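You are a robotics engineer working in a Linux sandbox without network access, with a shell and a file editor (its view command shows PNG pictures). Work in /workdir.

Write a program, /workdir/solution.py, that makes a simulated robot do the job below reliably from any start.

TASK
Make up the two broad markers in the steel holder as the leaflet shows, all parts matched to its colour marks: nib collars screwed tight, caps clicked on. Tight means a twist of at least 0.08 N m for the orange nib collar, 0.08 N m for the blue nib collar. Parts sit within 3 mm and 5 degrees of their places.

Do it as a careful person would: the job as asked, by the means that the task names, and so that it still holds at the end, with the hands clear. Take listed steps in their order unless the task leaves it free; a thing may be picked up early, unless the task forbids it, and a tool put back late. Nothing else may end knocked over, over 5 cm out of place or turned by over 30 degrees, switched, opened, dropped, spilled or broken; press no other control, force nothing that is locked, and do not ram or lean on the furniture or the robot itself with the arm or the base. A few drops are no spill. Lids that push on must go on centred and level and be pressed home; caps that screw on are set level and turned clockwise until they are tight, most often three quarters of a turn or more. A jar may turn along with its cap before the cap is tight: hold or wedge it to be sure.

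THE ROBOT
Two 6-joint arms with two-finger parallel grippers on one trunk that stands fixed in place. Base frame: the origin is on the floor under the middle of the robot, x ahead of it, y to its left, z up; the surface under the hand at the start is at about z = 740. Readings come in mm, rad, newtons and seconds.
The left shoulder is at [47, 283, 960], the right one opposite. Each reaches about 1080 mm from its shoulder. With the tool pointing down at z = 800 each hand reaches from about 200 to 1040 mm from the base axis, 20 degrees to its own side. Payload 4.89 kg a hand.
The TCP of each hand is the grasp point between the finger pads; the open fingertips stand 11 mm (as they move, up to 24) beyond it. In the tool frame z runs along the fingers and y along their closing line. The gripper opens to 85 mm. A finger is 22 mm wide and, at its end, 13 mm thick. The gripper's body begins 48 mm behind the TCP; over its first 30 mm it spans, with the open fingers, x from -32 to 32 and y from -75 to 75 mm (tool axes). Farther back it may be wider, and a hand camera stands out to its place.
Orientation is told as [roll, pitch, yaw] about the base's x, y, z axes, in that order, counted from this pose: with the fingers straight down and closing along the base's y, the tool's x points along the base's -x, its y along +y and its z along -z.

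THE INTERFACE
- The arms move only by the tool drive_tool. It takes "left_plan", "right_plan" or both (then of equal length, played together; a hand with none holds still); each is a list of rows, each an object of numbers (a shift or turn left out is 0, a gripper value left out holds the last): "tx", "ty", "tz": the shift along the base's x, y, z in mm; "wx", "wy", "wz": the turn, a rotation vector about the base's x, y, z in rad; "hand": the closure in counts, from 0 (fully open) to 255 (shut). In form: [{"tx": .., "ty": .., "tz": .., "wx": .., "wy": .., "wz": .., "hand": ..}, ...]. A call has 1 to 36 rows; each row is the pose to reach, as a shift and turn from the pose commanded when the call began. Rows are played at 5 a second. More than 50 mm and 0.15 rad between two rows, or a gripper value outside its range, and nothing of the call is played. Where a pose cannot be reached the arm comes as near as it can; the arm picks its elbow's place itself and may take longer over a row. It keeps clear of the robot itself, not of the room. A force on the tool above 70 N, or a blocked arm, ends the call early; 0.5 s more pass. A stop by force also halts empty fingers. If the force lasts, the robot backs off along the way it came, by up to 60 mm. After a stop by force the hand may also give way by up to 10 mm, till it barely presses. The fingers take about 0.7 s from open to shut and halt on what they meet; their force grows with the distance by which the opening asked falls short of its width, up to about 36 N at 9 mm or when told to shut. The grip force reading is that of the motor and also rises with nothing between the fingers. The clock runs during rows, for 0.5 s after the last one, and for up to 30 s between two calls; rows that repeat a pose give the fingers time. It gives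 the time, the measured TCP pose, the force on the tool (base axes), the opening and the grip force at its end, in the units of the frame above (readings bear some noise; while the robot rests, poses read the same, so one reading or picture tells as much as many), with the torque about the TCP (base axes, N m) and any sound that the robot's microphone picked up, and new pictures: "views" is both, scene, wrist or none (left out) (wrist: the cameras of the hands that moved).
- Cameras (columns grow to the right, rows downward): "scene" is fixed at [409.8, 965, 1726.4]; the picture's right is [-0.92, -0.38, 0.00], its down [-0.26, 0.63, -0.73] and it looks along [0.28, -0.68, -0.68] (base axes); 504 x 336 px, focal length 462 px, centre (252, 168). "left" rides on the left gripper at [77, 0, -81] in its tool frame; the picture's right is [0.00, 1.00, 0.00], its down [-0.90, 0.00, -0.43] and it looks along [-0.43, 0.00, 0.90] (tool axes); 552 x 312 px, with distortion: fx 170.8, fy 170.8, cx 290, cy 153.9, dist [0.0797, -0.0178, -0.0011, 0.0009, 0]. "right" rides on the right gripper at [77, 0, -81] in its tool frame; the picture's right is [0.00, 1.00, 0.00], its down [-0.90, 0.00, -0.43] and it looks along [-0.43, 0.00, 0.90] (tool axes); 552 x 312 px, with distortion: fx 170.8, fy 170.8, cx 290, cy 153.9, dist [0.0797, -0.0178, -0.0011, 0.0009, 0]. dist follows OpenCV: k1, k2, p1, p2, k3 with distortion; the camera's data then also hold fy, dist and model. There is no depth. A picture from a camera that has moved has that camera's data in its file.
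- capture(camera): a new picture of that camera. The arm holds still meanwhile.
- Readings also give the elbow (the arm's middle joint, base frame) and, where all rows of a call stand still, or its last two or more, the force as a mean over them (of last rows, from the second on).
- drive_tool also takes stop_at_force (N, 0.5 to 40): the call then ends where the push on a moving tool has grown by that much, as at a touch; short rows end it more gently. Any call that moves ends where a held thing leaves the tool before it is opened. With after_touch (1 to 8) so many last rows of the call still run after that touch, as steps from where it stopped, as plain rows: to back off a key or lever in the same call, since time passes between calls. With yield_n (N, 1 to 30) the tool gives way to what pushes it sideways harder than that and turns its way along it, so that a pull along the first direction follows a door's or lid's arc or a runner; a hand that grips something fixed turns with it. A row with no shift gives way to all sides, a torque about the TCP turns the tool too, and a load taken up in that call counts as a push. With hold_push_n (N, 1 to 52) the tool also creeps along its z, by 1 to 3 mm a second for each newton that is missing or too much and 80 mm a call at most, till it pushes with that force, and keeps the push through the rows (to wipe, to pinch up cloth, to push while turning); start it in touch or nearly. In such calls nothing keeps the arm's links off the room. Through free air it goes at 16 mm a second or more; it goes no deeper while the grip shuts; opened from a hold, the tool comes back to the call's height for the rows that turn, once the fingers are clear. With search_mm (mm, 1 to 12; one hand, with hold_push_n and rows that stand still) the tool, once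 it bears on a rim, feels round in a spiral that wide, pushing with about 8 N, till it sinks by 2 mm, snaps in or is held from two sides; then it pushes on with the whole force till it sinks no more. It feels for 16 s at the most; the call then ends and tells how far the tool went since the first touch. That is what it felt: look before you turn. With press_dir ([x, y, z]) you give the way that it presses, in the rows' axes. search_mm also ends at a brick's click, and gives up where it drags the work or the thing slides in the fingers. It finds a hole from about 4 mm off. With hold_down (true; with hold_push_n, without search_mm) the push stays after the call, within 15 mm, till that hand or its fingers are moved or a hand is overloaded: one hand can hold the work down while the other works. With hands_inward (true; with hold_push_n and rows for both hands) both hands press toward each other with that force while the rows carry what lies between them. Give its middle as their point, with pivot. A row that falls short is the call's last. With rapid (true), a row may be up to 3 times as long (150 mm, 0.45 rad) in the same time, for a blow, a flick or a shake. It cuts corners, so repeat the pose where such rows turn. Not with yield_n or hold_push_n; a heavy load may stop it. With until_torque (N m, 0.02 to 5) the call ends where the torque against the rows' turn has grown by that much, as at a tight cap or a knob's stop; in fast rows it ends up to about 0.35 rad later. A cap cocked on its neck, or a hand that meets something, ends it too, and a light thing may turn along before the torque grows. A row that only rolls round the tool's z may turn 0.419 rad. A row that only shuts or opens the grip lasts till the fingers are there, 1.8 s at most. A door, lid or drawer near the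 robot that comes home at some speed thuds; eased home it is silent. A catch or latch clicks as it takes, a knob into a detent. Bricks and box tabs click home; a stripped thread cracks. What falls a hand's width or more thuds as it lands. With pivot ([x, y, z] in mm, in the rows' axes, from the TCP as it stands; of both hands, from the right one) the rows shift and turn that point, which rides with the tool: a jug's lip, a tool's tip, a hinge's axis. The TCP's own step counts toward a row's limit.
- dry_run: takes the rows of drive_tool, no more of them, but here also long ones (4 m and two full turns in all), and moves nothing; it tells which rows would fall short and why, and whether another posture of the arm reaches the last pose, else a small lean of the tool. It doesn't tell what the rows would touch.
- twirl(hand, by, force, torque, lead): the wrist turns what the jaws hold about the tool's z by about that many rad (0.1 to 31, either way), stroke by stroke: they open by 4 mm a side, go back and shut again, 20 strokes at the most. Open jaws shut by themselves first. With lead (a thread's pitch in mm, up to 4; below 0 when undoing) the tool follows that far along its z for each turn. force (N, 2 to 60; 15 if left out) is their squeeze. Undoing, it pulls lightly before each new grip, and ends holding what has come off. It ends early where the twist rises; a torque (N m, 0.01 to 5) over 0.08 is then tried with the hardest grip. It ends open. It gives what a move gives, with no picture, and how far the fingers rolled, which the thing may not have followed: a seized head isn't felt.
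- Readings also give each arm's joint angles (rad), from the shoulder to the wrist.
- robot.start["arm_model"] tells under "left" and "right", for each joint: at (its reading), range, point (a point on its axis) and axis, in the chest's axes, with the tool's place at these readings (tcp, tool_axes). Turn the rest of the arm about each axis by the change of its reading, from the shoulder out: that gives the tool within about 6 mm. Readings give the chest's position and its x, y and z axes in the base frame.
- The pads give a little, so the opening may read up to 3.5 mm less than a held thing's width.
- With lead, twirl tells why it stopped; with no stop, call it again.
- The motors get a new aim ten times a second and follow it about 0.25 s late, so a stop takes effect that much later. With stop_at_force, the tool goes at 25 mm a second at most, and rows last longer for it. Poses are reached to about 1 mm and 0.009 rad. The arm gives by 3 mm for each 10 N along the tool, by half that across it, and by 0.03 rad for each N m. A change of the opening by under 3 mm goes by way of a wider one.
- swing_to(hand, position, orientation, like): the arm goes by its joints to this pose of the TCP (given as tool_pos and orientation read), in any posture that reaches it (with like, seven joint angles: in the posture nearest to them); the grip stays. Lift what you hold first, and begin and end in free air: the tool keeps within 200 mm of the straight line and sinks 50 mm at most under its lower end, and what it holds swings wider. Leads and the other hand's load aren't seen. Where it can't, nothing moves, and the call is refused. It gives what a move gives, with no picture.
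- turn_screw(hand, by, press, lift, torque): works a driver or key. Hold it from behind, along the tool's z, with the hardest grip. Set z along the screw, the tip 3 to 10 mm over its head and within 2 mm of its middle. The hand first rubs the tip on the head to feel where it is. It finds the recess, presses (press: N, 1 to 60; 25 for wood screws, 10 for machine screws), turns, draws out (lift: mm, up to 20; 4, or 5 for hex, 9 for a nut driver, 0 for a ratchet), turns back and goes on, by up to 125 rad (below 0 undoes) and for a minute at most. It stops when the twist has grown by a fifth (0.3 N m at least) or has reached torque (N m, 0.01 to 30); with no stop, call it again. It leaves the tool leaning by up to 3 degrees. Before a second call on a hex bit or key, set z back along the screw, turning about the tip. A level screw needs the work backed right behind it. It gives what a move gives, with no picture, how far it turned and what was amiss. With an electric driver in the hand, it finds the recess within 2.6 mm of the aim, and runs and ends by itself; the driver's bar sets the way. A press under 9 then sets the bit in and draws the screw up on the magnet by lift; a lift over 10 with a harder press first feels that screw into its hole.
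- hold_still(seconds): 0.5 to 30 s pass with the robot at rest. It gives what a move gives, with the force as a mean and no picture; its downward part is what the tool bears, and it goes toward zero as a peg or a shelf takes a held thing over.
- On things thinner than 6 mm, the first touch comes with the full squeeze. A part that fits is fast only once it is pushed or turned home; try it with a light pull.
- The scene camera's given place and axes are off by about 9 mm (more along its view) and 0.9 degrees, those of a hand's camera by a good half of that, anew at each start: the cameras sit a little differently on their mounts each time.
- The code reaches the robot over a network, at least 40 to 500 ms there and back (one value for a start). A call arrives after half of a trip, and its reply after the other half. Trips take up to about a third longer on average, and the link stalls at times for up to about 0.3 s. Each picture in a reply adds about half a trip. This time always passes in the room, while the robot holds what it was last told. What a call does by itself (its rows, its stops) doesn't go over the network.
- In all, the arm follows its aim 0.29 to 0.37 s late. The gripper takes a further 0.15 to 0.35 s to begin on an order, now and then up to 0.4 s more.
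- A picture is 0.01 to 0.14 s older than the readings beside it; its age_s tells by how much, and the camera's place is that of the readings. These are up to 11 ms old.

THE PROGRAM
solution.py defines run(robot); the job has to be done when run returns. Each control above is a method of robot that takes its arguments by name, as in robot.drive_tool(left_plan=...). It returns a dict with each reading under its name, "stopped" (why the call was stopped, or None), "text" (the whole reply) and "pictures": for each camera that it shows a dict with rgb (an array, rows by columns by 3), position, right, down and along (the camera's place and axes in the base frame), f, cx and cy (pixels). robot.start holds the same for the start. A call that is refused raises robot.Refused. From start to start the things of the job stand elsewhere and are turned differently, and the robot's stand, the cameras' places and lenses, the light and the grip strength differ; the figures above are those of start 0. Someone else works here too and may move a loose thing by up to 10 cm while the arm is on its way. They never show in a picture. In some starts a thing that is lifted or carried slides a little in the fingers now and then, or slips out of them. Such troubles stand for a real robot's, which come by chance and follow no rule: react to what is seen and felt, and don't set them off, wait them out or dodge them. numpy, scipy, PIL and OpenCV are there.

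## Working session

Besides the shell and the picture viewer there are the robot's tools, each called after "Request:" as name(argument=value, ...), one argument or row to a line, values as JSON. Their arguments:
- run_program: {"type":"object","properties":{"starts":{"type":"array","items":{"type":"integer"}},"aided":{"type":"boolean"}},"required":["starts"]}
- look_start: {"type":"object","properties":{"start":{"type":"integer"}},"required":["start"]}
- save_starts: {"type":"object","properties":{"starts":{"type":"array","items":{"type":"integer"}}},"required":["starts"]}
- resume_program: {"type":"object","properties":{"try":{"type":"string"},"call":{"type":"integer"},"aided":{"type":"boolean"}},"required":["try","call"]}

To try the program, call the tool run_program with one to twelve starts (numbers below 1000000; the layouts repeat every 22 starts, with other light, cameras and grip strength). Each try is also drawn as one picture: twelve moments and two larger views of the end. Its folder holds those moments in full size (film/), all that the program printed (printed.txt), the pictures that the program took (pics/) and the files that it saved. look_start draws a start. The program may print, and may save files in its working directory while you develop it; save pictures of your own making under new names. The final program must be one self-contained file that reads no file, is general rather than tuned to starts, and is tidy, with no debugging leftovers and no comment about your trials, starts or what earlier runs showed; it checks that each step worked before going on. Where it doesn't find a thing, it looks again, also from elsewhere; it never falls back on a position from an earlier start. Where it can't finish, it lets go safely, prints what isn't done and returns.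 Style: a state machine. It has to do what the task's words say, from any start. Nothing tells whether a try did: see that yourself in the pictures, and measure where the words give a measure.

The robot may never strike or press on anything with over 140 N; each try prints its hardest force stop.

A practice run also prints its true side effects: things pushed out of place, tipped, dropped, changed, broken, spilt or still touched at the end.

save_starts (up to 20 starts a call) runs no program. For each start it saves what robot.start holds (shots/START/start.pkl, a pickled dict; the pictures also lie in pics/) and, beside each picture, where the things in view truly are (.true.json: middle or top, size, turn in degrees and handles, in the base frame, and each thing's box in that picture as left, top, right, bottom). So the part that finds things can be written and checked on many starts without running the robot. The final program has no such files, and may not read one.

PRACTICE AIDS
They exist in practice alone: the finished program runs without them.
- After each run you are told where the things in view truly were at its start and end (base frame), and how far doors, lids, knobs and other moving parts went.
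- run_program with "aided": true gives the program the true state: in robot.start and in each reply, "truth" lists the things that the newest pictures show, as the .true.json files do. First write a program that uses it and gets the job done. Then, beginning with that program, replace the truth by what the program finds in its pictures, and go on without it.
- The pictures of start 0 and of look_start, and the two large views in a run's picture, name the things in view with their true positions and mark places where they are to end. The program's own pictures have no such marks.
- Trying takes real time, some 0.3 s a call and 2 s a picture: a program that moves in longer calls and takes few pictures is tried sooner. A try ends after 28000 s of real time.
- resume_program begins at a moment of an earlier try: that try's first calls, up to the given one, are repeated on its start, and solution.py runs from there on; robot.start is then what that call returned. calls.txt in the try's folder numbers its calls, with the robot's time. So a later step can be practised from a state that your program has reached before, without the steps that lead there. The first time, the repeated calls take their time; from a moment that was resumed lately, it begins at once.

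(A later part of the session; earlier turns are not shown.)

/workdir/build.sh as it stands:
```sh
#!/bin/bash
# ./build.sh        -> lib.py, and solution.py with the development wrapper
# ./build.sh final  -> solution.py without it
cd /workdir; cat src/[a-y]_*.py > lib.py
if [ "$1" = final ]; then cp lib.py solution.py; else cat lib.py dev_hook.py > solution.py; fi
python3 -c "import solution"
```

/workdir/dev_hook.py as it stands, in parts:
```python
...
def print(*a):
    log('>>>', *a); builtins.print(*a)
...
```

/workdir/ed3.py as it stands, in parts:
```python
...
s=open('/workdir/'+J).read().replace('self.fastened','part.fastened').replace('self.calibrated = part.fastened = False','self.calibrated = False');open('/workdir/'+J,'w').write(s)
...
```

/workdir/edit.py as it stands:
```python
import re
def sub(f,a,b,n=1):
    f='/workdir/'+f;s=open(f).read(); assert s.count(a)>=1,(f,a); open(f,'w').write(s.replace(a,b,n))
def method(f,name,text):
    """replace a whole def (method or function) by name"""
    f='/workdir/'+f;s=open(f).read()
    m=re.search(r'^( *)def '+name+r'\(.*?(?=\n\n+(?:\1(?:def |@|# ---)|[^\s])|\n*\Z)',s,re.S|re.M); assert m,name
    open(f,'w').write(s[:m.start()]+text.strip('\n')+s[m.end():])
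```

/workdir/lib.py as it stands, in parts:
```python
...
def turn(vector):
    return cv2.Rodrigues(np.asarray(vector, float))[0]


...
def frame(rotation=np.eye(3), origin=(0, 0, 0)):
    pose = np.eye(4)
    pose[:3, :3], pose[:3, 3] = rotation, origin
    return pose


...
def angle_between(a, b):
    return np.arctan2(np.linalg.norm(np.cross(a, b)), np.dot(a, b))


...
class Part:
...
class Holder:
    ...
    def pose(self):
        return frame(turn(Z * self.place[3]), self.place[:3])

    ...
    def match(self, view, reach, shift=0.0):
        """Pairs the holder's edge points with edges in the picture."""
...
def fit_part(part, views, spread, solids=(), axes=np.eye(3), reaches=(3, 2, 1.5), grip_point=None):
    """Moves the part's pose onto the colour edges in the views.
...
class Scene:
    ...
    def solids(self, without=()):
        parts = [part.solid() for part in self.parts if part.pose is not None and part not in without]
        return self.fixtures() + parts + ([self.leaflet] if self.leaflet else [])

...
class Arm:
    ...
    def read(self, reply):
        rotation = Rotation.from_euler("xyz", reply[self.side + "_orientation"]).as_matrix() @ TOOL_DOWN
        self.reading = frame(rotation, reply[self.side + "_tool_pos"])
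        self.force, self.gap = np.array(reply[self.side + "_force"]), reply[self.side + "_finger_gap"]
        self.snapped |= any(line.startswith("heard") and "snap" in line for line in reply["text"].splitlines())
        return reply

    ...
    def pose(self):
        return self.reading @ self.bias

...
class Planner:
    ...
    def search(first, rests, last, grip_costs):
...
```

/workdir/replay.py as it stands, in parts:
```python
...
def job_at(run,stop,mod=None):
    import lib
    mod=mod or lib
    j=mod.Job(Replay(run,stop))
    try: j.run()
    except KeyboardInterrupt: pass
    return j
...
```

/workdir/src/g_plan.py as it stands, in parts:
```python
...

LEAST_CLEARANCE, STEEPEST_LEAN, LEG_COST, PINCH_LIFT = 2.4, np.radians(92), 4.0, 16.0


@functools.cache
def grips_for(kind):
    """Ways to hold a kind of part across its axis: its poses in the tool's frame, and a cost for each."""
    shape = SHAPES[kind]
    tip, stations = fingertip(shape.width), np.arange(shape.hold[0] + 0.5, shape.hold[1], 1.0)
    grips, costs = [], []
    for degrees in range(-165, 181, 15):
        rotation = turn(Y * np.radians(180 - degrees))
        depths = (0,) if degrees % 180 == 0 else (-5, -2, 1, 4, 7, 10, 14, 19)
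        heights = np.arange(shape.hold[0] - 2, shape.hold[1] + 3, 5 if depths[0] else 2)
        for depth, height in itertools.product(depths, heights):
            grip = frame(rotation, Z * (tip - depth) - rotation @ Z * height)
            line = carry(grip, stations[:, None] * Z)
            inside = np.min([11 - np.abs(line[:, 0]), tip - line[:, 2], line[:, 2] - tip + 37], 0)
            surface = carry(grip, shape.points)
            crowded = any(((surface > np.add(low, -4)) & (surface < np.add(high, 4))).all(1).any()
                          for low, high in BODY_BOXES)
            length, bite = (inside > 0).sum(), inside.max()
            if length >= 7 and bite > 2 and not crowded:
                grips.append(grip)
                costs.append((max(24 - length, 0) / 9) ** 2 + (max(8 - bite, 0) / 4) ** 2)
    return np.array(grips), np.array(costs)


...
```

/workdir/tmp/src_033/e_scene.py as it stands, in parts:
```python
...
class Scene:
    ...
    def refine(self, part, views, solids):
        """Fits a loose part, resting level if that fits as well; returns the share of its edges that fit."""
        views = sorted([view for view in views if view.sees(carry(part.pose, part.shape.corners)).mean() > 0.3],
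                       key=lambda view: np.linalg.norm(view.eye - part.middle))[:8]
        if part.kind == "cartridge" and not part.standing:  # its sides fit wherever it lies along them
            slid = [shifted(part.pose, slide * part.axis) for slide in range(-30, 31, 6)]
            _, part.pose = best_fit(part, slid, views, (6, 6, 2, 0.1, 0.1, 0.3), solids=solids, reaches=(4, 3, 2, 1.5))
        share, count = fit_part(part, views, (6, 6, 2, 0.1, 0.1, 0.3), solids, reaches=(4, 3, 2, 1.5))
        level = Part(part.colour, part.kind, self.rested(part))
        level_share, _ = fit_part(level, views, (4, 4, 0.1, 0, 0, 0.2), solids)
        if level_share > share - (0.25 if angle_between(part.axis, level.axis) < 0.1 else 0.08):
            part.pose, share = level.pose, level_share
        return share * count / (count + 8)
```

View /workdir/tmp/s168.png

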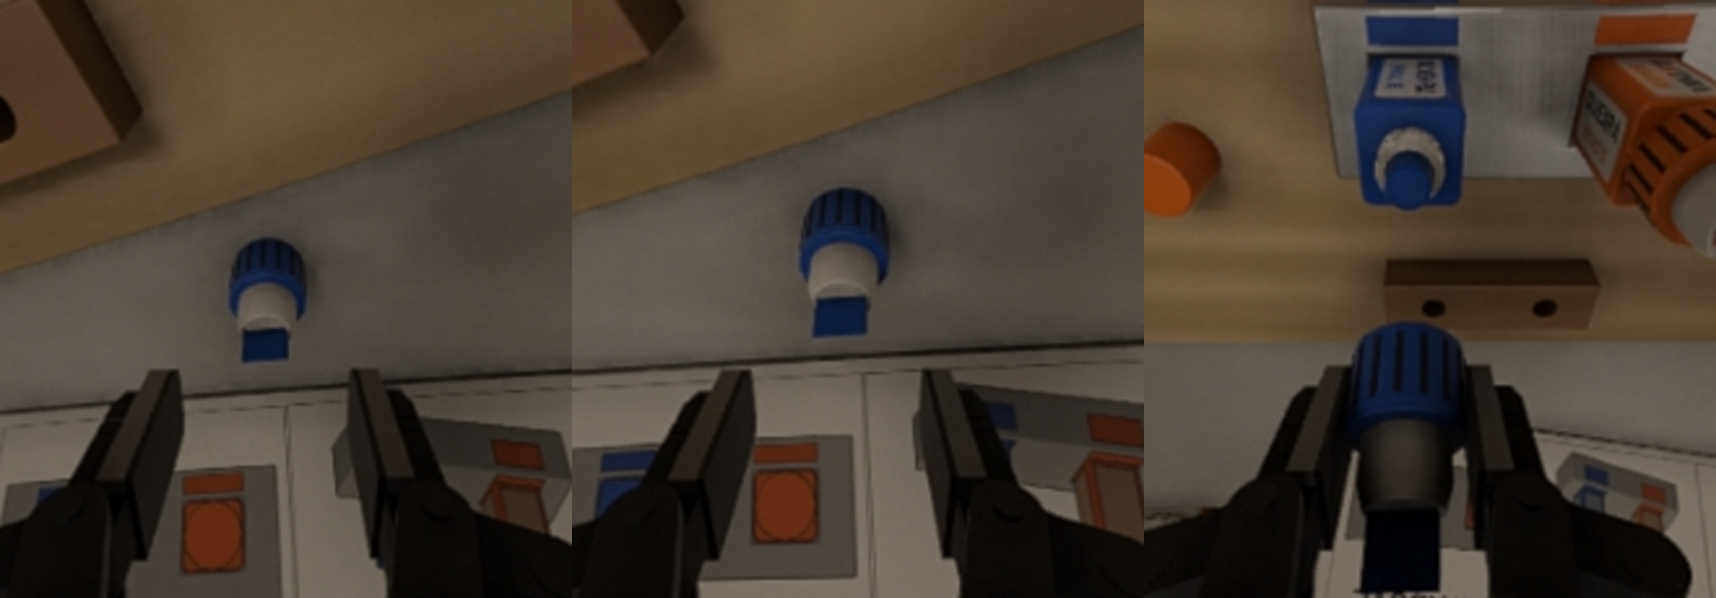

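```bash
cd /workdir && cat replay.py; grep -n "def climb" -A26 src/e_scene.py; grep -n "def fit_in_seat" -A22 src/e_scene.py
```

```text
import sys,pickle,cv2,os,glob
def unpack(r):
    if isinstance(r,str): return r
    return dict(r,pictures={k:dict(p,rgb=cv2.imread(p['file'])[:,:,::-1].copy()) for k,p in r['pictures'].items()})
def load_rec(run):
    d=glob.glob(f'/workdir/runs/{run}*')[0];rec=pickle.load(open(d+'/rec.pkl','rb'))
    files={c:sorted(glob.glob(f'{d}/pics/*_{c}.png'),key=lambda f:int(os.path.basename(f).split('_')[0])) for c in ('left','right','scene')}
    for r in rec:
        if not isinstance(r,str):
            for k,p in r['pictures'].items(): p['file']=files[k].pop(0)
    return rec
class Replay:
    replay=True
    class Refused(Exception): pass
    def __init__(s,run,stop=None):
        s.rec=load_rec(run);s.start=unpack(s.rec[0]);s.k=0;s.stop=stop
    def next(s,**kw):
        s.k+=1
        if s.k>=len(s.rec) or s.k==s.stop: raise KeyboardInterrupt
        r=unpack(s.rec[s.k])
        if isinstance(r,str): raise s.Refused(r)
        return r
    drive_tool=twirl=capture=hold_still=next
def job_at(run,stop,mod=None):
    import lib
    mod=mod or lib
    j=mod.Job(Replay(run,stop))
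    try: j.run()
    except KeyboardInterrupt: pass
    return j
if __name__=='__main__':
    import solution
    os.chdir('/workdir/tmp')
    try: solution.run(Replay(sys.argv[1]))
    except KeyboardInterrupt: pass
190:    def climb(self, part, seed, lean, views, maps):
191-        """Resting poses near a seed that agree best with the colour maps, each with its agreement."""
192-        shape, tries = part.shape, 12
193-        rest = frame(turn(Y * lean)) @ frame(origin=-13 * Z)
194-        rest = shifted(rest, -Z * carry(rest, shape.corners)[:, 2].min())
195-        best = np.array([(*seed[:2], yaw) for yaw in np.arange(8 if lean else 3) * np.pi / 4])
196-        for size in (1.0, 0.8, 0.6, 0.4, 0.25, 0.15):
197-            steps = self.random.normal(size=(len(best), tries, 3)) * size * (7, 7, 0.3)
198-            steps[:, 0] = 0
199-            places = (best[:, None] + steps).reshape(-1, 3)
200-            origins = np.c_[places[:, :2], self.level(places)]
201-            points = spin_about_z(carry(rest, shape.points), places[:, 2]) + origins[:, None]
202-            axes = spin_about_z(rest[:3, :3].T, places[:, 2])
203-            gain, area = 0.0, 0.04
204-            for view, (coloured, telling) in zip(views, maps):
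205-                facing = shape.exposure((axes * unit(view.eye - origins)[:, None]).sum(2))
206-                pixels = view.project(points)
207-                hits, seen = sample(coloured, pixels), sample(telling, pixels)
208-                gain = gain + (facing * np.where(shape.coloured, 2 * hits - seen, -0.7 * hits)).sum(1)
209-                area = area + (facing * shape.coloured * (0.75 * seen + 0.25)).sum(1)
210-            winners = np.arange(len(best)) * tries + gain.reshape(-1, tries).argmax(1)
211-            best = places[winners]
212-        winners = winners[np.argsort(-gain[winners])[:3 if lean else 1]]
213-        return [(gain[k] / area[k], frame(turn(Z * places[k, 2]), origins[k]) @ rest) for k in winners]
214-
215-    def find_part(self, part, views):
216-        """Searches the whole table for a part; sets its pose if one place fits well."""
118:    def fit_in_seat(self, part, views):
119-        """Looks for the part on the axis of its seat; returns the share of its edges that fit, and its pose."""
120-        seat, solids = self.seat(part), self.round_seat(part)
121-        spread = (0.7, 0.7, 2, 0.005, 0.005, 0.02 if part.shape.square else 0.4)
122-        lifted = [shifted(seat, Z * lift) for lift in np.arange(0, part.shape.entry + 4, 4)]
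123-        share, pose = best_fit(part, lifted, views, spread, solids=solids)
124-        if part.kind == "collar":
125-            spun = [pose @ frame(turn(Z * k * np.pi / 4)) for k in range(4)]
126-            share, pose = best_fit(part, spun, views, spread, solids=solids)
127-        return share, pose
128-
129-    def set_in_seat(self, part, pose):
130-        """Notes a seated part's pose. If that is off its socket, the holder has been pushed along."""
131-        offset = (pose - self.holder.seat(part.colour, part.kind))[:2, 3]
132-        if np.linalg.norm(offset) > 2.5:
133-            self.move_holder(self.holder.place + (*offset, 0, 0))
134-            barrel = self.part(part.colour, "barrel")
135-            barrel.pose = None if barrel is part else shifted(barrel.pose, (pose - barrel.pose)[:3, 3] * (1, 1, 0))
136-        part.pose, part.seated = pose, True
137-
138-    def over_seat(self, part):
139-        return part.pose[2, 3] - self.seat(part)[2, 3]
140-
```

```bash
cd /workdir && cat > t44.py <<'E'
import lib,numpy as np
from lib import *
from replay import *
np.set_printoptions(precision=1,suppress=True,linewidth=200)
j=job_at('038_start168',155)
p=j.part;s=j.scene;print(p,p.middle,np.degrees(angle_between(p.axis,Z)),'spin',np.degrees(np.arctan2(p.pose[1,0],p.pose[0,0])),len(p.views))
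views=p.views[-2:];solids=s.solids([p])
for vs,name in ((views,'close'),(sorted(p.views,key=lambda v:np.linalg.norm(v.eye-p.middle))[:8],'eight')):
  for spin in range(0,180,15):
    t=Part(p.colour,p.kind,frame(turn(Z*np.radians(spin)),(932.5,48,740.4)))
    sh,c=fit_part(t,vs,(4,4,.1,0,0,.2),solids)
    u=Part(p.colour,p.kind,t.pose);sh2,c2=fit_part(u,vs,(6,6,2,.1,.1,.3),solids,reaches=(4,3,2,1.5))
    print(name,spin,'level %.2f'%sh,c,t.middle,'spin %.0f'%np.degrees(np.arctan2(t.pose[1,0],t.pose[0,0])),'free %.2f tilt %.1f'%(sh2,np.degrees(angle_between(u.axis,Z))))
E
python3 t44.py
```

```text
blue collar [933.5  47.5 766.1] 7.769744352592742 spin -18.408357550209054 20
close 0 level 0.70 199 [932.4  47.7 767.4] spin -11 free 0.85 tilt 7.3
close 15 level 0.65 195 [932.2  47.8 767.4] spin 16 free 0.82 tilt 4.7
close 30 level 0.65 197 [932.2  47.8 767.4] spin 21 free 0.81 tilt 4.8
close 45 level 0.64 194 [932.2  47.8 767.4] spin 22 free 0.79 tilt 3.7
close 60 level 0.55 192 [932.4  47.9 767.4] spin 35 free 0.78 tilt 3.9
close 75 level 0.49 193 [932.2  47.8 767.4] spin 81 free 0.65 tilt 2.8
close 90 level 0.63 197 [932.3  47.8 767.4] spin 113 free 0.76 tilt 3.6
close 105 level 0.61 194 [932.2  47.9 767.4] spin 115 free 0.78 tilt 4.4
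close 120 level 0.63 199 [932.3  47.9 767.4] spin 122 free 0.75 tilt 5.6
close 135 level 0.64 199 [932.2  47.8 767.4] spin 145 free 0.81 tilt 6.9
close 150 level 0.68 200 [932.2  47.9 767.4] spin 160 free 0.82 tilt 7.1
close 165 level 0.65 197 [932.3  47.9 767.4] spin 163 free 0.82 tilt 7.1
eight 0 level 0.67 485 [932.7  47.8 767.4] spin -12 free 0.74 tilt 4.2
eight 15 level 0.65 482 [932.5  47.7 767.4] spin 1 free 0.71 tilt 3.8
eight 30 level 0.63 478 [932.6  47.7 767.4] spin 17 free 0.70 tilt 4.7
eight 45 level 0.59 474 [932.5  47.7 767.4] spin 24 free 0.71 tilt 4.7
eight 60 level 0.57 476 [932.8  47.8 767.4] spin 34 free 0.69 tilt 4.8
eight 75 level 0.53 465 [932.8  47.8 767.4] spin 53 free 0.69 tilt 4.3
eight 90 level 0.60 469 [932.7  47.8 767.4] spin 118 free 0.71 tilt 4.6
eight 105 level 0.60 475 [932.6  47.9 767.4] spin 125 free 0.72 tilt 4.4
eight 120 level 0.60 478 [932.5  47.9 767.4] spin 131 free 0.72 tilt 4.0
eight 135 level 0.66 479 [932.4  47.8 767.4] spin 148 free 0.72 tilt 4.2
eight 150 level 0.66 484 [932.5  47.8 767.4] spin 157 free 0.72 tilt 4.4
eight 165 level 0.68 480 [932.5  47.8 767.4] spin 162 free 0.73 tilt 4.3
```

```bash
cd /workdir && python3 - <<'E'
import glob,re,collections
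n=0;bad=[]
for f in sorted(glob.glob('runs/0[23]*/log.txt')):
    L=open(f).read().split('\n');state=None
    for i,l in enumerate(L):
        m=re.match(r'\[\d+s cpu \d+\] (\w+)',l)
        if m: state=m.group(1)
        m=re.search(r'= (\w+ \w+) belief-truth \[(.*?)\] tilt (\d+)/(\d+)',l)
        if m and state=='APPROACH':
            n+=1;a,b=int(m.group(3)),int(m.group(4));d=min(abs(a-b),abs(180-a-b))
            if d>=3 or (3<b<87): bad.append((f.split('/')[1],m.group(1),a,b,m.group(2)))
print(n,len(bad))
for b in bad: print(*b)
E
```

```text
686 30
022_start55 blue cartridge 81 60 -7.7 -2.5  4.3
022_start55 blue cartridge 90 60 -2.7 -0.9  3.9
022_start57 blue cartridge 121 59  0.8  0.3 -2. 
022_start60 blue cap 0 90 69.8 63.9  3.9
022_start60 blue cap 0 90 69.8 63.9  3.9
022_start60 blue cap 0 90 69.8 63.9  3.9
022_start60 blue cap 0 90 69.8 63.9  3.9
022_start60 blue cap 0 90 69.8 63.9  3.9
022_start60 blue cap 0 90 69.8 63.9  3.9
022_start60 blue cap 0 90 69.8 63.9  3.9
022_start60 blue cap 0 90 69.8 63.9  3.9
022_start60 blue cap 0 90 69.8 63.9  3.9
022_start60 blue cap 0 90 69.8 63.9  3.9
022_start60 blue cap 0 90 69.8 63.9  3.9
023_start62 orange barrel 53 53 0.3 0.2 0.9
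023_start67 orange cartridge 59 59 0.9 0.1 1.5
023_start68 orange barrel 50 50 -1.4  0.4  2.3
024_start74 blue collar 121 51 -23.7   2.6 -15.2
024_start74 blue collar 111 51 -26.7   3.6 -19.1
024_start74 blue collar 111 51 -26.    4.2 -19.1
024_start74 blue collar 121 51 -24.3   1.7 -16.5
024_start76 orange collar 46 45 -0.3 -0.5  1. 
024_start77 blue collar 90 54 -47.4 -22.7  15.1
025_start80 blue collar 8 0  0.7 -1.  -1.1
025_start80 orange collar 111 105  0.6 -1.1 -0.8
036_start164 blue cap 19 17  0.2  0.1 -0.4
036_start167 blue cap 97 90 -1.  -1.4 -0.2
036_start168 blue collar 8 0  1.6 -0.3 -0.6
038_start164 blue cap 20 17 0.1 0.3 0.4
038_start168 blue collar 8 0  1.5 -0.5 -0.9
```

```bash
cd /workdir && python3 - <<'E'
from edit import *
sub('src/e_scene.py','level.axis) < 0.1 else 0.08','level.axis) < 0.18 else 0.08')
E
./build.sh final; cp tmp/sol_033.py solution.py; python3 t44.py | head -1; grep -h ">>>" runs/03[12]_*/log.txt | sed 's/orange\|blue/X/g; s/[0-9]\+/N/g' | sort | uniq -c | sort -rn; cat runs/033_*/printed.txt | sed 's/orange\|blue/X/g; s/[0-9]\+/N/g' | sort | uniq -c | sort -rn
```

```text
blue collar [932.3  47.9 767.3] 0.0 spin -17.88124678843851 20
     24 >>> both markers are made up
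      9 >>> the X barrel has slid in the fingers
      4 >>> transfer: the X cap left the fingers
      2 >>> the X collar is no longer where it was
      1 >>> transfer: the right arm was stopped: stopped in row N (right hand): the force on the tool passed its limit at N N (the readings are from after the stop); the commanded pose is now the measured one
      1 >>> transfer: the X barrel left the fingers
      1 >>> the X cap is no longer where it was
      1 >>> the X cap has slid in the fingers
     11 both markers are made up
      2 the X cap is no longer where it was
      2 the X barrel has slid in the fingers
      1 transfer: the X cap left the fingers
      1 not done: X cap
      1 lower: the X collar stopped N mm too high
```

```bash
cd /workdir && awk '/TRANSFER orange barrel/{f=1} f' runs/036_start170/log.txt | grep -v "best_fit\|aim-pose\|presence" | cut -c1-200 | head -40; sed -n '/def plan_nudge/,/return None/p' src/g_plan.py
```

```text
[126s cpu 24] TRANSFER orange barrel
    #43 drive r 4 {'stop_a': 8} [ 655.  -197.2  850.5] f [0.9 0.  0.8] gap 32.0  
    #44 drive r 23 {'stop_a': 8} [ 756.9 -125.   852.4] f [-0.2 -0.9  6.5] gap 19.1 stopped in row 9 (right hand): touch 
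      = orange barrel belief-truth [-102.1  -72.6    0. ] tilt 0/0 age 0
>>> transfer: the right arm was stopped: stopped in row 9 (right hand): the force on the tool changed by as much as was asked; the commanded pose now lies on the row's line, as far along as the tool g
[134s cpu 24] RECOVER orange barrel
    #45 drive r 3  [ 755.8 -125.1  852.4] f [1.2 0.6 4.8] gap 19.1  
    #46 drive r 3  [ 754.8 -124.5  852.4] f [-0.2  0.   0.8] gap 19.1  
      = orange barrel belief-truth [-101.1  -73.6    0. ] tilt 0/0 age 0
[137s cpu 24] TRANSFER orange barrel
    #47 drive r 5 {'stop_a': 8} [ 755.8 -123.8  882.3] f [ 0.  -0.4 -0.3] gap 19.1  
    #48 drive r 16 {'stop_a': 8} [765.7  63.9 889. ] f [ 0.2  0.5 -0.4] gap 19.1  
    #49 drive r 1 {'views': 'wrist'} [765.7  63.9 889. ] f [-0.1  0.7 -1.2] gap 19.1  pic 20
      .see_grip 0.25 middle [ 0.2 -1.5 35.4] pitch 0.0
      .see_grip 0.53 middle [ 0.1 -1.5 57.7] pitch 0.0
      .see_grip 0.56 middle [-0.6 -1.4 58.9] pitch -0.1
      .see_grip 0.56 middle [-0.2 -1.5 57.3] pitch 0.7
      .update_grip 22.3 grip [ 0.1 -1.5 57.7]
>>> the orange barrel has slid in the fingers
      .adopt right cost 0.1 take[lean 0 az 0 yaw 0 z 889] leave[lean 0 az 0 yaw 0 z 843] rest [ 696. -261.  740.] ax [0. 0. 1.]
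      = orange barrel belief-truth [-0.1 -1.3  2. ] tilt 0/0 age 0
[151s cpu 28] LOWER orange barrel
    #50 drive r 6 {'stop_a': 8} [767.   64.3 929.7] f [0.1 1.1 0. ] gap 19.1  
    #51 drive r 26 {'stop_a': 8} [ 697.1 -260.3  868.1] f [-1.   0.5 -0.6] gap 19.1  
    #52 drive r 6 {'stop_a': 4} [ 696.2 -258.8  847.4] f [ 0.8 -0.1 -0.4] gap 19.1  
    #53 drive r 1  [ 695.7 -259.9  847.3] f [ 0.7  0.  -0.5] gap 19.1  
    #54 drive r 5 {'stop_a': 4} [ 697.1 -260.1  844.6] f [ 0.7 -0.6  1.4] gap 19.1 stopped in row 4 (right hand): touch 
      = orange barrel belief-truth [ 0.4 -1.3  1.6] tilt 0/0 age 0
[178s cpu 28] RELEASE orange barrel
    #55 drive r 1  [ 697.  -260.1  844.5] f [-1.1  0.1  0.2] gap 46.5  
      = orange barrel belief-truth [ 0.4 -1.3  0. ] tilt 0/0 age 0
[180s cpu 28] CHOOSE orange barrel
      .adopt left cost 10.6 take[lean 15 az -4 yaw 176 z 772] leave[lean 15 az 90 yaw -90 z 772] rest [681. 309. 756.] ax [0. 1. 0.]
[180s cpu 36] APPROACH blue barrel
    #56 drive r 6 {'stop_a': 8} [ 695.  -259.5  891.5] f [-0.6 -1.3  0.4] gap 46.5  
    #57 drive r 13 {'stop_a': 8} [ 518.4 -468.9 1007.7] f [ 0.3 -0.6  0.1] gap 46.5  
    #58 drive l 17  [744.9 236.2 922. ] f [0.  0.1 1.2] gap 46.4  
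    #59 drive l 16  [924.8  50.5 842.4] f [ 1.6 -0.1  0.4] gap 46.4  
    #60 drive l 1 {'views': 'wrist'} [924.8  50.5 842.6] f [-0.2  0.2  0.2] gap 46.4  pic 21
      .refine blue barrel 0.95 [942.   49.1 756. ]
    def plan_nudge(self, part, pinching):
        """An arm, a pose of its fingers astride or behind the part, and the shift that frees the part; or None."""
        solids, length, random = self.scene.solids([part]), part.shape.height, self.scene.random
        spheres = hand_spheres(length + OPENING_SPARE, length) if pinching else hand_spheres(0, 0)

        def free(arm, tool, steps, near):
            way = np.array([shifted(tool, step) for step in steps])
            return arm.reaches(way).all() and arm.clearance(way, spheres, near).min() > LEAST_CLEARANCE

        @functools.cache
        def starts(*way):
            tools, near = fingertips_behind(part, way, random) if way else fingertips_astride(part), [part.solid()]
            return [(arm, tool) for tool in tools for arm in self.arms if free(arm, tool, [0 * Z], solids + near)]

        for shift in self.strokes(part):
            steps = [70 * Z, *np.linspace(0 * Z, shift, 6) + PINCH_LIFT * pinching * Z, shift]
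            for arm, tool in starts() if pinching else starts(*unit(shift).round(3)):
                if free(arm, tool, steps, solids):
                    return arm, tool, shift
        return None
```

```bash
cd /workdir && python3 - <<'E'
import glob,re,collections
for f in sorted(glob.glob('runs/02[6-9]*/log.txt')+glob.glob('runs/03[0-8]*/log.txt')):
    L=open(f).read().split('\n')
    for i,l in enumerate(L):
        if '>>>' in l and ('left the fingers' in l or 'cap has slid' in l):
            if any('INJECT' in x for x in L[max(0,i-8):i]): continue
            ad=[x for x in L[:i] if '.adopt' in x and 'none' not in x][-1]
            last=[x for x in L[:i] if x.startswith('    #')][-1]
            fp=[x for x in L[i:] if '.find_part' in x][:1] if 'left the' in l else [x for x in L[:i] if 'update_grip' in x][-1:]
            print(f.split('/')[1],l[4:],'|',re.search(r'take\[.*?\]',ad).group(0),'|',re.search(r'\[.*?\]',last).group(0),'|',re.sub(r'array|\s+',' ',fp[0])[10:110] if fp else '')
E
grep -h -A9 "TRANSFER .* cap" runs/032*/log.txt | grep update_grip | cut -c18-60 | head -30 | column -c 200
```

```text
027_start113 transfer: the blue cap left the fingers | take[lean 30 az -180 yaw 0 z 772] | [ 690.  -230.5  814.7] | t blue cap views 2 ( ([ 706. , -231.8, 766.6]),  ([0., 0., 1.]))
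027_start113 transfer: the blue cap left the fingers | take[lean 0 az 0 yaw -1 z 786] | [ 788.5 -131.1  846.1] | t blue cap views 2 ( ([ 756.3, -170.7, 766.6]),  ([0., 0., 1.]))
027_start114 transfer: the blue cap left the fingers | take[lean 0 az 0 yaw 27 z 786] | [728.8  81.7 905.2] | t blue cap views 2 ( ([708.1, 122.5, 766.8]),  ([0., 0., 1.]))
027_start119 the blue cap has slid in the fingers | take[lean 0 az 0 yaw -5 z 778] | [764.5 -67.3 950.8] | rip 7.5 grip [-0.4 0.7 25.7]
028_start123 transfer: the blue barrel left the fingers | take[lean 0 az 0 yaw 26 z 828] | [767.8 -49.4 884.8] | t blue barrel views 2 ( ([676.8, 3.7, 759.5]),  ([ 0.7, 0.7, -0. ]))
028_start123 transfer: the blue cap left the fingers | take[lean 45 az -89 yaw 91 z 769] | [982.2  80.3 808. ] | t blue cap views 2 ( ([1023.5, 97.5, 755.2]),  ([ 0., -1., 0.]))
028_start124 transfer: the blue cap left the fingers | take[lean 0 az 0 yaw -16 z 786] | [771.8 113.4 828.5] | t blue cap views 2 ( ([767.6, 126. , 767. ]),  ([0., 0., 1.]))
028_start131 transfer: the blue cartridge left the fingers | take[lean 15 az 19 yaw 19 z 854] | [763.5 -56.8 975. ] | t blue cartridge views 2 ( ([774.4, -47.5, 796.1]),  ([0., 0., 1.]))
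029_start138 transfer: the orange cap left the fingers | take[lean 0 az 0 yaw 49 z 786] | [ 711.7 -151.3  888.3] | t orange cap views 2 ( ([ 703.5, -179.3, 766.8]),  ([0., 0., 1.]))
031_start141 transfer: the orange barrel left the fingers | take[lean 0 az 0 yaw 15 z 828] | [646.7 -88.9 882.4] | t orange barrel views 2 ( ([646.6, -91.4, 793.5]),  ([0., 0., 1.]))
031_start141 transfer: the blue cap left the fingers | take[lean 0 az 0 yaw -2 z 778] | [777.5 -35.9 905.5] | t blue cap views 2 ( ([794.5, 7.4, 767. ]),  ([0., 0., 1.]))
031_start144 transfer: the orange cap left the fingers | take[lean 15 az 6 yaw 6 z 784] | [652.5 147.  849.2] | t orange cap views 2 ( ([659. , 89.4, 766.5]),  ([0., 0., 1.]))
031_start144 transfer: the orange cap left the fingers | take[lean 15 az 4 yaw 4 z 786] | [661.9 155.7 883.4] | t orange cap views 2 ( ([671.7, 132.4, 766.5]),  ([0., 0., 1.]))
031_start148 transfer: the orange cap left the fingers | take[lean 0 az 0 yaw -5 z 786] | [759.6 163.3 808.1] | t orange cap views 2 ( ([687.4, 172. , 766.3]),  ([0., 0., 1.]))
032_start153 the blue cap has slid in the fingers | take[lean 0 az 0 yaw -6 z 786] | [763.9 -66.7 953.3] | rip 21.5 grip [-0.7 0.2 41. ]
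035_start171 the blue cap has slid in the fingers | take[lean 15 az 179 yaw 179 z 779] | [739.2  45.7 937. ] | rip 4.4 grip [-3.8 0.1 17.6]bash: column: command not found
```

```bash
cd /workdir && grep -n "def release_pose" -A8 src/e_scene.py; cp -r src tmp/src_038; python3 - <<'E'
from edit import *
sub('src/g_plan.py','''                costs.append((max(24 - length, 0) / 9) ** 2 + (max(8 - bite, 0) / 4) ** 2)
''','''                unused = max(min(len(stations), FULL_GRIP) - length, 0)
                costs.append(0.1 * unused + (max(24 - length, 0) / 9) ** 2 + (max(8 - bite, 0) / 4) ** 2)
''')
sub('src/g_plan.py','''PINCH_LIFT = 2.4, np.radians(92), 4.0, 16.0
''','''PINCH_LIFT = 2.4, np.radians(92), 4.0, 16.0
FULL_GRIP = 33  # how much of a part's length the pads should cover, where there is room
''')
E
./build.sh; cp solution.py tmp/dev.py; (python3 ideal.py 0 4 -v > tmp/a.txt 2>&1 & python3 ideal.py 4 8 -v > tmp/b.txt 2>&1; wait); cp tmp/sol_033.py solution.py; cat tmp/a.txt tmp/b.txt | cut -c1-170
```

```text
53:    def release_pose(self, part):
54-        """Where the fingers can let go; a cartridge slides the last bit into its barrel by itself."""
55-        return shifted(self.seat(part), Z * 16 * (part.kind == "cartridge"))
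56-
57-    def round_seat(self, part):
58-        """The solids round a part's seat, with what is built there cut off where the part will cover it."""
59-        stack = [other for other in self.parts if other.colour == part.colour and other.seated and other is not part]
60-        solids = self.solids(stack + [part])
61-        if stack:
orange barrel [946.8 343.7 785. ] [0. 0. 1.] left cost 0.5 take[lean 0 az 0 yaw -7 z 810] leave[lean 0 az 0 yaw 0 z 826] SEAT
blue barrel [849.7 358.1 756. ] [1. 0. 0.] left cost 10.1 take[lean 0 az 0 yaw 1 z 773] leave[lean 0 az 0 yaw 0 z 773] rest [686. 360. 756.] ax [1. 0. 0.]
blue barrel [731. 360. 756.] [1. 0. 0.] left cost 4.1 take[lean 30 az 180 yaw 0 z 770] leave[lean 60 az 0 yaw 0 z 831] SEAT
orange cartridge [891.   43.  797.5] [0. 0. 1.] left cost 2.8 take[lean 15 az 0 yaw 0 z 853] leave[lean 15 az -15 yaw -15 z 879] SEAT
blue cartridge [891.  107.  797.5] [0. 0. 1.] left cost 2.8 take[lean 15 az -15 yaw -15 z 853] leave[lean 15 az -15 yaw -15 z 879] SEAT
orange collar [ 962.7 -223.3  755.1] [ 0.6 -0.7 -0.4] right cost 11.1 take[lean 9 az -48 yaw -48 z 780] leave[lean 30 az 45 yaw 45 z 772] rest [712. 341. 755.] ax [0.7 0.
orange collar [731.  360.  755.1] [0.7 0.7 0. ] left cost 4.8 take[lean 30 az -135 yaw 45 z 770] leave[lean 60 az 0 yaw 0 z 862] SEAT
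blue collar [848.9 -51.7 775. ] [0. 0. 1.] right cost 2.1 take[lean 0 az 0 yaw 10 z 778] leave[lean 0 az 0 yaw 0 z 866] SEAT
orange cap [888.2 199.  766.5] [0. 0. 1.] left cost 1.2 take[lean 0 az 0 yaw -11 z 780] leave[lean 0 az 0 yaw 0 z 892] SEAT
blue cap [ 725.5 -186.5  758.5] [0. 0. 1.] right cost 1.3 take[lean 0 az 0 yaw 78 z 772] leave[lean 0 az 0 yaw 0 z 892] SEAT
0 ok 39s rows 1370 obar:0 bbar:10r bbar:4 ocar:3 bcar:3 ocol:11r ocol:5 bcol:2 ocap:1 bcap:1 
orange barrel [ 801.9 -277.2  756. ] [-1.  -0.2  0. ] right cost 4.2 take[lean 30 az 14 yaw 14 z 770] leave[lean 60 az 90 yaw -90 z 831] SEAT
blue barrel [722.7 213.5 793. ] [0. 0. 1.] left cost 0.4 take[lean 0 az 0 yaw -16 z 818] leave[lean 0 az 0 yaw -90 z 826] SEAT
orange cartridge [841.   -7.  797.5] [0. 0. 1.] right cost 2.6 take[lean 0 az 0 yaw 45 z 850] leave[lean 0 az 0 yaw 30 z 876] SEAT
blue cartridge [841.   57.  797.5] [0. 0. 1.] left cost 2.3 take[lean 0 az 0 yaw -15 z 850] leave[lean 0 az 0 yaw -30 z 876] SEAT
orange collar [652.3 -35.  775. ] [0. 0. 1.] left cost 3.0 take[lean 15 az -25 yaw -25 z 779] leave[lean 15 az 0 yaw 0 z 867] SEAT
blue collar [ 874.1 -114.1  775. ] [0. 0. 1.] right cost 2.1 take[lean 0 az 0 yaw 9 z 778] leave[lean 0 az 0 yaw 0 z 866] SEAT
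orange cap [661.8 330.6 758.5] [0. 0. 1.] left cost 1.2 take[lean 0 az 0 yaw -3 z 772] leave[lean 0 az 0 yaw 0 z 892] SEAT
blue cap [828.5 206.  766.5] [0. 0. 1.] left cost 1.2 take[lean 0 az 0 yaw 1 z 780] leave[lean 0 az 0 yaw 0 z 892] SEAT
1 ok 25s rows 1339 obar:4 bbar:0 ocar:3 bcar:2 ocol:3 bcol:2 ocap:1 bcap:1 
orange barrel [870.  124.9 793. ] [0. 0. 1.] left cost 0.3 take[lean 0 az 0 yaw -70 z 818] leave[lean 0 az 0 yaw 0 z 826] SEAT
blue barrel [1002.3   95.6  785. ] [0. 0. 1.] left cost 1.4 take[lean 30 az -22 yaw -22 z 811] leave[lean 30 az 0 yaw 0 z 827] SEAT
orange cartridge [891.  -57.  797.5] [0. 0. 1.] right cost 2.8 take[lean 15 az 15 yaw 15 z 853] leave[lean 15 az 15 yaw 15 z 879] SEAT
blue cartridge [891.    7.  797.5] [0. 0. 1.] right cost 2.8 take[lean 15 az 15 yaw 15 z 853] leave[lean 15 az 15 yaw 15 z 879] SEAT
orange collar [986.7 -41.3 767. ] [0. 0. 1.] right cost 3.4 take[lean 30 az 39 yaw 39 z 771] leave[lean 30 az 0 yaw 0 z 867] SEAT
blue collar [874.9 189.9 775. ] [0. 0. 1.] left cost 2.1 take[lean 0 az 0 yaw -5 z 778] leave[lean 0 az 0 yaw 0 z 866] SEAT
orange cap [667.9 107.8 758.5] [0. 0. 1.] left cost 1.6 take[lean 15 az 174 yaw -6 z 773] leave[lean 15 az 90 yaw -90 z 893] SEAT
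blue cap [ 953.9 -280.9  758.5] [0. 0. 1.] right cost 1.6 take[lean 15 az -19 yaw -19 z 773] leave[lean 15 az 0 yaw 0 z 893] SEAT
2 ok 30s rows 1276 obar:0 bbar:1 ocar:3 bcar:3 ocol:3 bcol:2 ocap:2 bcap:2 
orange barrel [654.5 232.9 785. ] [0. 0. 1.] right cost 0.3 take[lean 0 az 0 yaw 23 z 810] leave[lean 0 az 0 yaw 0 z 826] SEAT
blue barrel [975.  -17.6 785. ] [0. 0. 1.] right cost 4.6 take[lean 30 az 9 yaw 9 z 829] leave[lean 30 az 90 yaw 90 z 845] SEAT
orange cartridge [ 891.  -107.   797.5] [0. 0. 1.] right cost 2.8 take[lean 15 az 15 yaw 15 z 853] leave[lean 15 az 15 yaw 15 z 879] SEAT
blue cartridge [891.  -43.  797.5] [0. 0. 1.] right cost 2.8 take[lean 15 az 15 yaw 15 z 853] leave[lean 15 az 15 yaw 15 z 879] SEAT
orange collar [664.9  61.  767. ] [0. 0. 1.] right cost 2.1 take[lean 0 az 0 yaw 3 z 770] leave[lean 0 az 0 yaw 0 z 866] SEAT
blue collar [891.8 205.8 767. ] [0. 0. 1.] left cost 3.0 take[lean 15 az -13 yaw -13 z 771] leave[lean 15 az 0 yaw 0 z 867] SEAT
orange cap [761.3  83.4 763.1] [0.2 1.  0. ] left cost 4.5 take[lean 60 az -101 yaw 79 z 774] leave[lean 30 az 0 yaw 0 z 893] SEAT
blue cap [ 905.4 -206.7  763.1] [-0.2  1.   0. ] right cost 4.7 take[lean 30 az -81 yaw 99 z 778] leave[lean 60 az 0 yaw 0 z 892] SEAT
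3 ok 30s rows 1276 obar:0 bbar:5 ocar:3 bcar:3 ocol:2 bcol:3 ocap:4 bcap:5 
orange barrel [759.  313.9 764. ] [-0.7  0.7  0. ] left cost 4.0 take[lean 30 az -47 yaw -47 z 778] leave[lean 60 az 90 yaw -90 z 831] SEAT
blue barrel [952.8 404.2 785. ] [0. 0. 1.] left cost 0.6 take[lean 15 az 40 yaw 40 z 811] leave[lean 15 az -90 yaw -90 z 827] SEAT
orange cartridge [841.   93.  797.5] [0. 0. 1.] left cost 2.3 take[lean 0 az 0 yaw -45 z 850] leave[lean 0 az 0 yaw -15 z 876] SEAT
blue cartridge [841.  157.  797.5] [0. 0. 1.] left cost 2.3 take[lean 0 az 0 yaw -15 z 850] leave[lean 0 az 0 yaw -15 z 876] SEAT
orange collar [857.8 413.1 767. ] [0. 0. 1.] left cost 2.1 take[lean 0 az 0 yaw 3 z 770] leave[lean 0 az 0 yaw 0 z 866] SEAT
blue collar [730.  -50.7 775. ] [0. 0. 1.] left cost 2.1 take[lean 0 az 0 yaw -24 z 778] leave[lean 0 az 0 yaw 0 z 866] SEAT
orange cap [942.1 180.4 758.5] [0. 0. 1.] left cost 1.5 take[lean 15 az -9 yaw -9 z 773] leave[lean 15 az 0 yaw 0 z 893] SEAT
blue cap [853.3 302.1 766.5] [0. 0. 1.] left cost 1.2 take[lean 0 az 0 yaw 1 z 780] leave[lean 0 az 0 yaw 0 z 892] SEAT
4 ok 34s rows 1187 obar:4 bbar:1 ocar:2 bcar:2 ocol:2 bcol:2 ocap:2 bcap:1 
orange barrel [621.6 449.5 785. ] [0. 0. 1.] left cost 0.3 take[lean 0 az 0 yaw -5 z 810] leave[lean 0 az 0 yaw 0 z 826] SEAT
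blue barrel [760.6 433.4 756. ] [ 0.6 -0.8  0. ] left cost 4.1 take[lean 30 az 125 yaw -55 z 770] leave[lean 60 az 0 yaw 0 z 831] SEAT
orange cartridge [841.   93.  797.5] [0. 0. 1.] left cost 2.3 take[lean 0 az 0 yaw -45 z 850] leave[lean 0 az 0 yaw -15 z 876] SEAT
blue cartridge [841.  157.  797.5] [0. 0. 1.] left cost 2.3 take[lean 0 az 0 yaw -15 z 850] leave[lean 0 az 0 yaw -15 z 876] SEAT
orange collar [804.  -19.9 763.1] [-0.4 -0.9  0. ] left cost 4.9 take[lean 30 az 65 yaw -115 z 778] leave[lean 60 az 0 yaw 0 z 862] SEAT
blue collar [610.7 261.3 767. ] [0. 0. 1.] left cost 2.1 take[lean 0 az 0 yaw 2 z 770] leave[lean 0 az 0 yaw 0 z 866] SEAT
orange cap [ 940.  -139.6  755.1] [-0.7  0.7  0. ] right cost 4.7 take[lean 45 az -47 yaw 133 z 769] leave[lean 45 az 0 yaw 0 z 892] SEAT
blue cap [946.4  62.6 755.1] [-0.9 -0.4  0. ] right cost 4.6 take[lean 30 az 21 yaw 21 z 772] leave[lean 60 az 120 yaw -60 z 893] SEAT
5 ok 24s rows 1438 obar:0 bbar:4 ocar:2 bcar:2 ocol:5 bcol:2 ocap:5 bcap:5 
orange barrel [959.5 113.1 785. ] [0. 0. 1.] left cost 1.1 take[lean 15 az -61 yaw -61 z 810] leave[lean 15 az 0 yaw 0 z 826] SEAT
blue barrel [607.2 336.3 756. ] [ 0.2 -1.   0. ] left cost 4.2 take[lean 30 az 103 yaw -77 z 770] leave[lean 60 az 0 yaw 0 z 821] SEAT
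orange cartridge [841.   -7.  797.5] [0. 0. 1.] right cost 2.6 take[lean 0 az 0 yaw 45 z 850] leave[lean 0 az 0 yaw 30 z 876] SEAT
blue cartridge [841.   57.  797.5] [0. 0. 1.] left cost 2.3 take[lean 0 az 0 yaw -15 z 850] leave[lean 0 az 0 yaw -30 z 876] SEAT
orange collar [923.3  -2.1 767. ] [0. 0. 1.] right cost 3.0 take[lean 15 az 20 yaw 20 z 771] leave[lean 15 az 0 yaw 0 z 867] SEAT
blue collar [703.4 282.1 767. ] [0. 0. 1.] left cost 2.2 take[lean 0 az 0 yaw -82 z 770] leave[lean 0 az 0 yaw 0 z 866] SEAT
orange cap [ 921.3 -252.8  755.1] [ 0.5 -0.9  0. ] right cost 5.6 take[lean 15 az 119 yaw -61 z 771] leave[lean 75 az 0 yaw 0 z 888] SEAT
blue cap [ 761.3 -291.6  758.5] [0. 0. 1.] right cost 1.2 take[lean 0 az 0 yaw 4 z 772] leave[lean 0 az 0 yaw 0 z 892] SEAT
6 ok 32s rows 1368 obar:1 bbar:4 ocar:3 bcar:2 ocol:3 bcol:2 ocap:6 bcap:1 
orange barrel [1012.4  266.3  785. ] [0. 0. 1.] left cost 0.8 take[lean 15 az -3 yaw -3 z 810] leave[lean 15 az 0 yaw 0 z 826] SEAT
blue barrel [ 658.2 -120.9  785. ] [0. 0. 1.] left cost 0.4 take[lean 0 az 0 yaw -18 z 810] leave[lean 0 az 0 yaw -90 z 826] SEAT
orange cartridge [891.   43.  797.5] [0. 0. 1.] left cost 2.8 take[lean 15 az 0 yaw 0 z 853] leave[lean 15 az -15 yaw -15 z 879] SEAT
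blue cartridge [891.  107.  797.5] [0. 0. 1.] left cost 2.8 take[lean 15 az -15 yaw -15 z 853] leave[lean 15 az -15 yaw -15 z 879] SEAT
orange collar [ 787.  -242.6  755.1] [-0.1  0.9 -0.4] right cost 5.0 take[lean 51 az -83 yaw 97 z 769] leave[lean 60 az 0 yaw 0 z 862] SEAT
blue collar [970.9  83.8 755.1] [-0.6 -0.8  0. ] right cost 10.9 take[lean 45 az 51 yaw -129 z 775] leave[lean 45 az 45 yaw 45 z 864] SEAT
orange cap [ 921.  -186.   758.5] [0. 0. 1.] right cost 1.6 take[lean 15 az -57 yaw -57 z 773] leave[lean 15 az 0 yaw 0 z 893] SEAT
blue cap [967.7 -12.  758.5] [0. 0. 1.] right cost 2.1 take[lean 30 az 21 yaw 21 z 772] leave[lean 30 az 0 yaw 0 z 893] SEAT
7 ok 34s rows 1354 obar:1 bbar:0 ocar:3 bcar:3 ocol:5 bcol:11 ocap:2 bcap:2 
```

```bash
cd /workdir && ./build.sh
```

```text
(no output)
```

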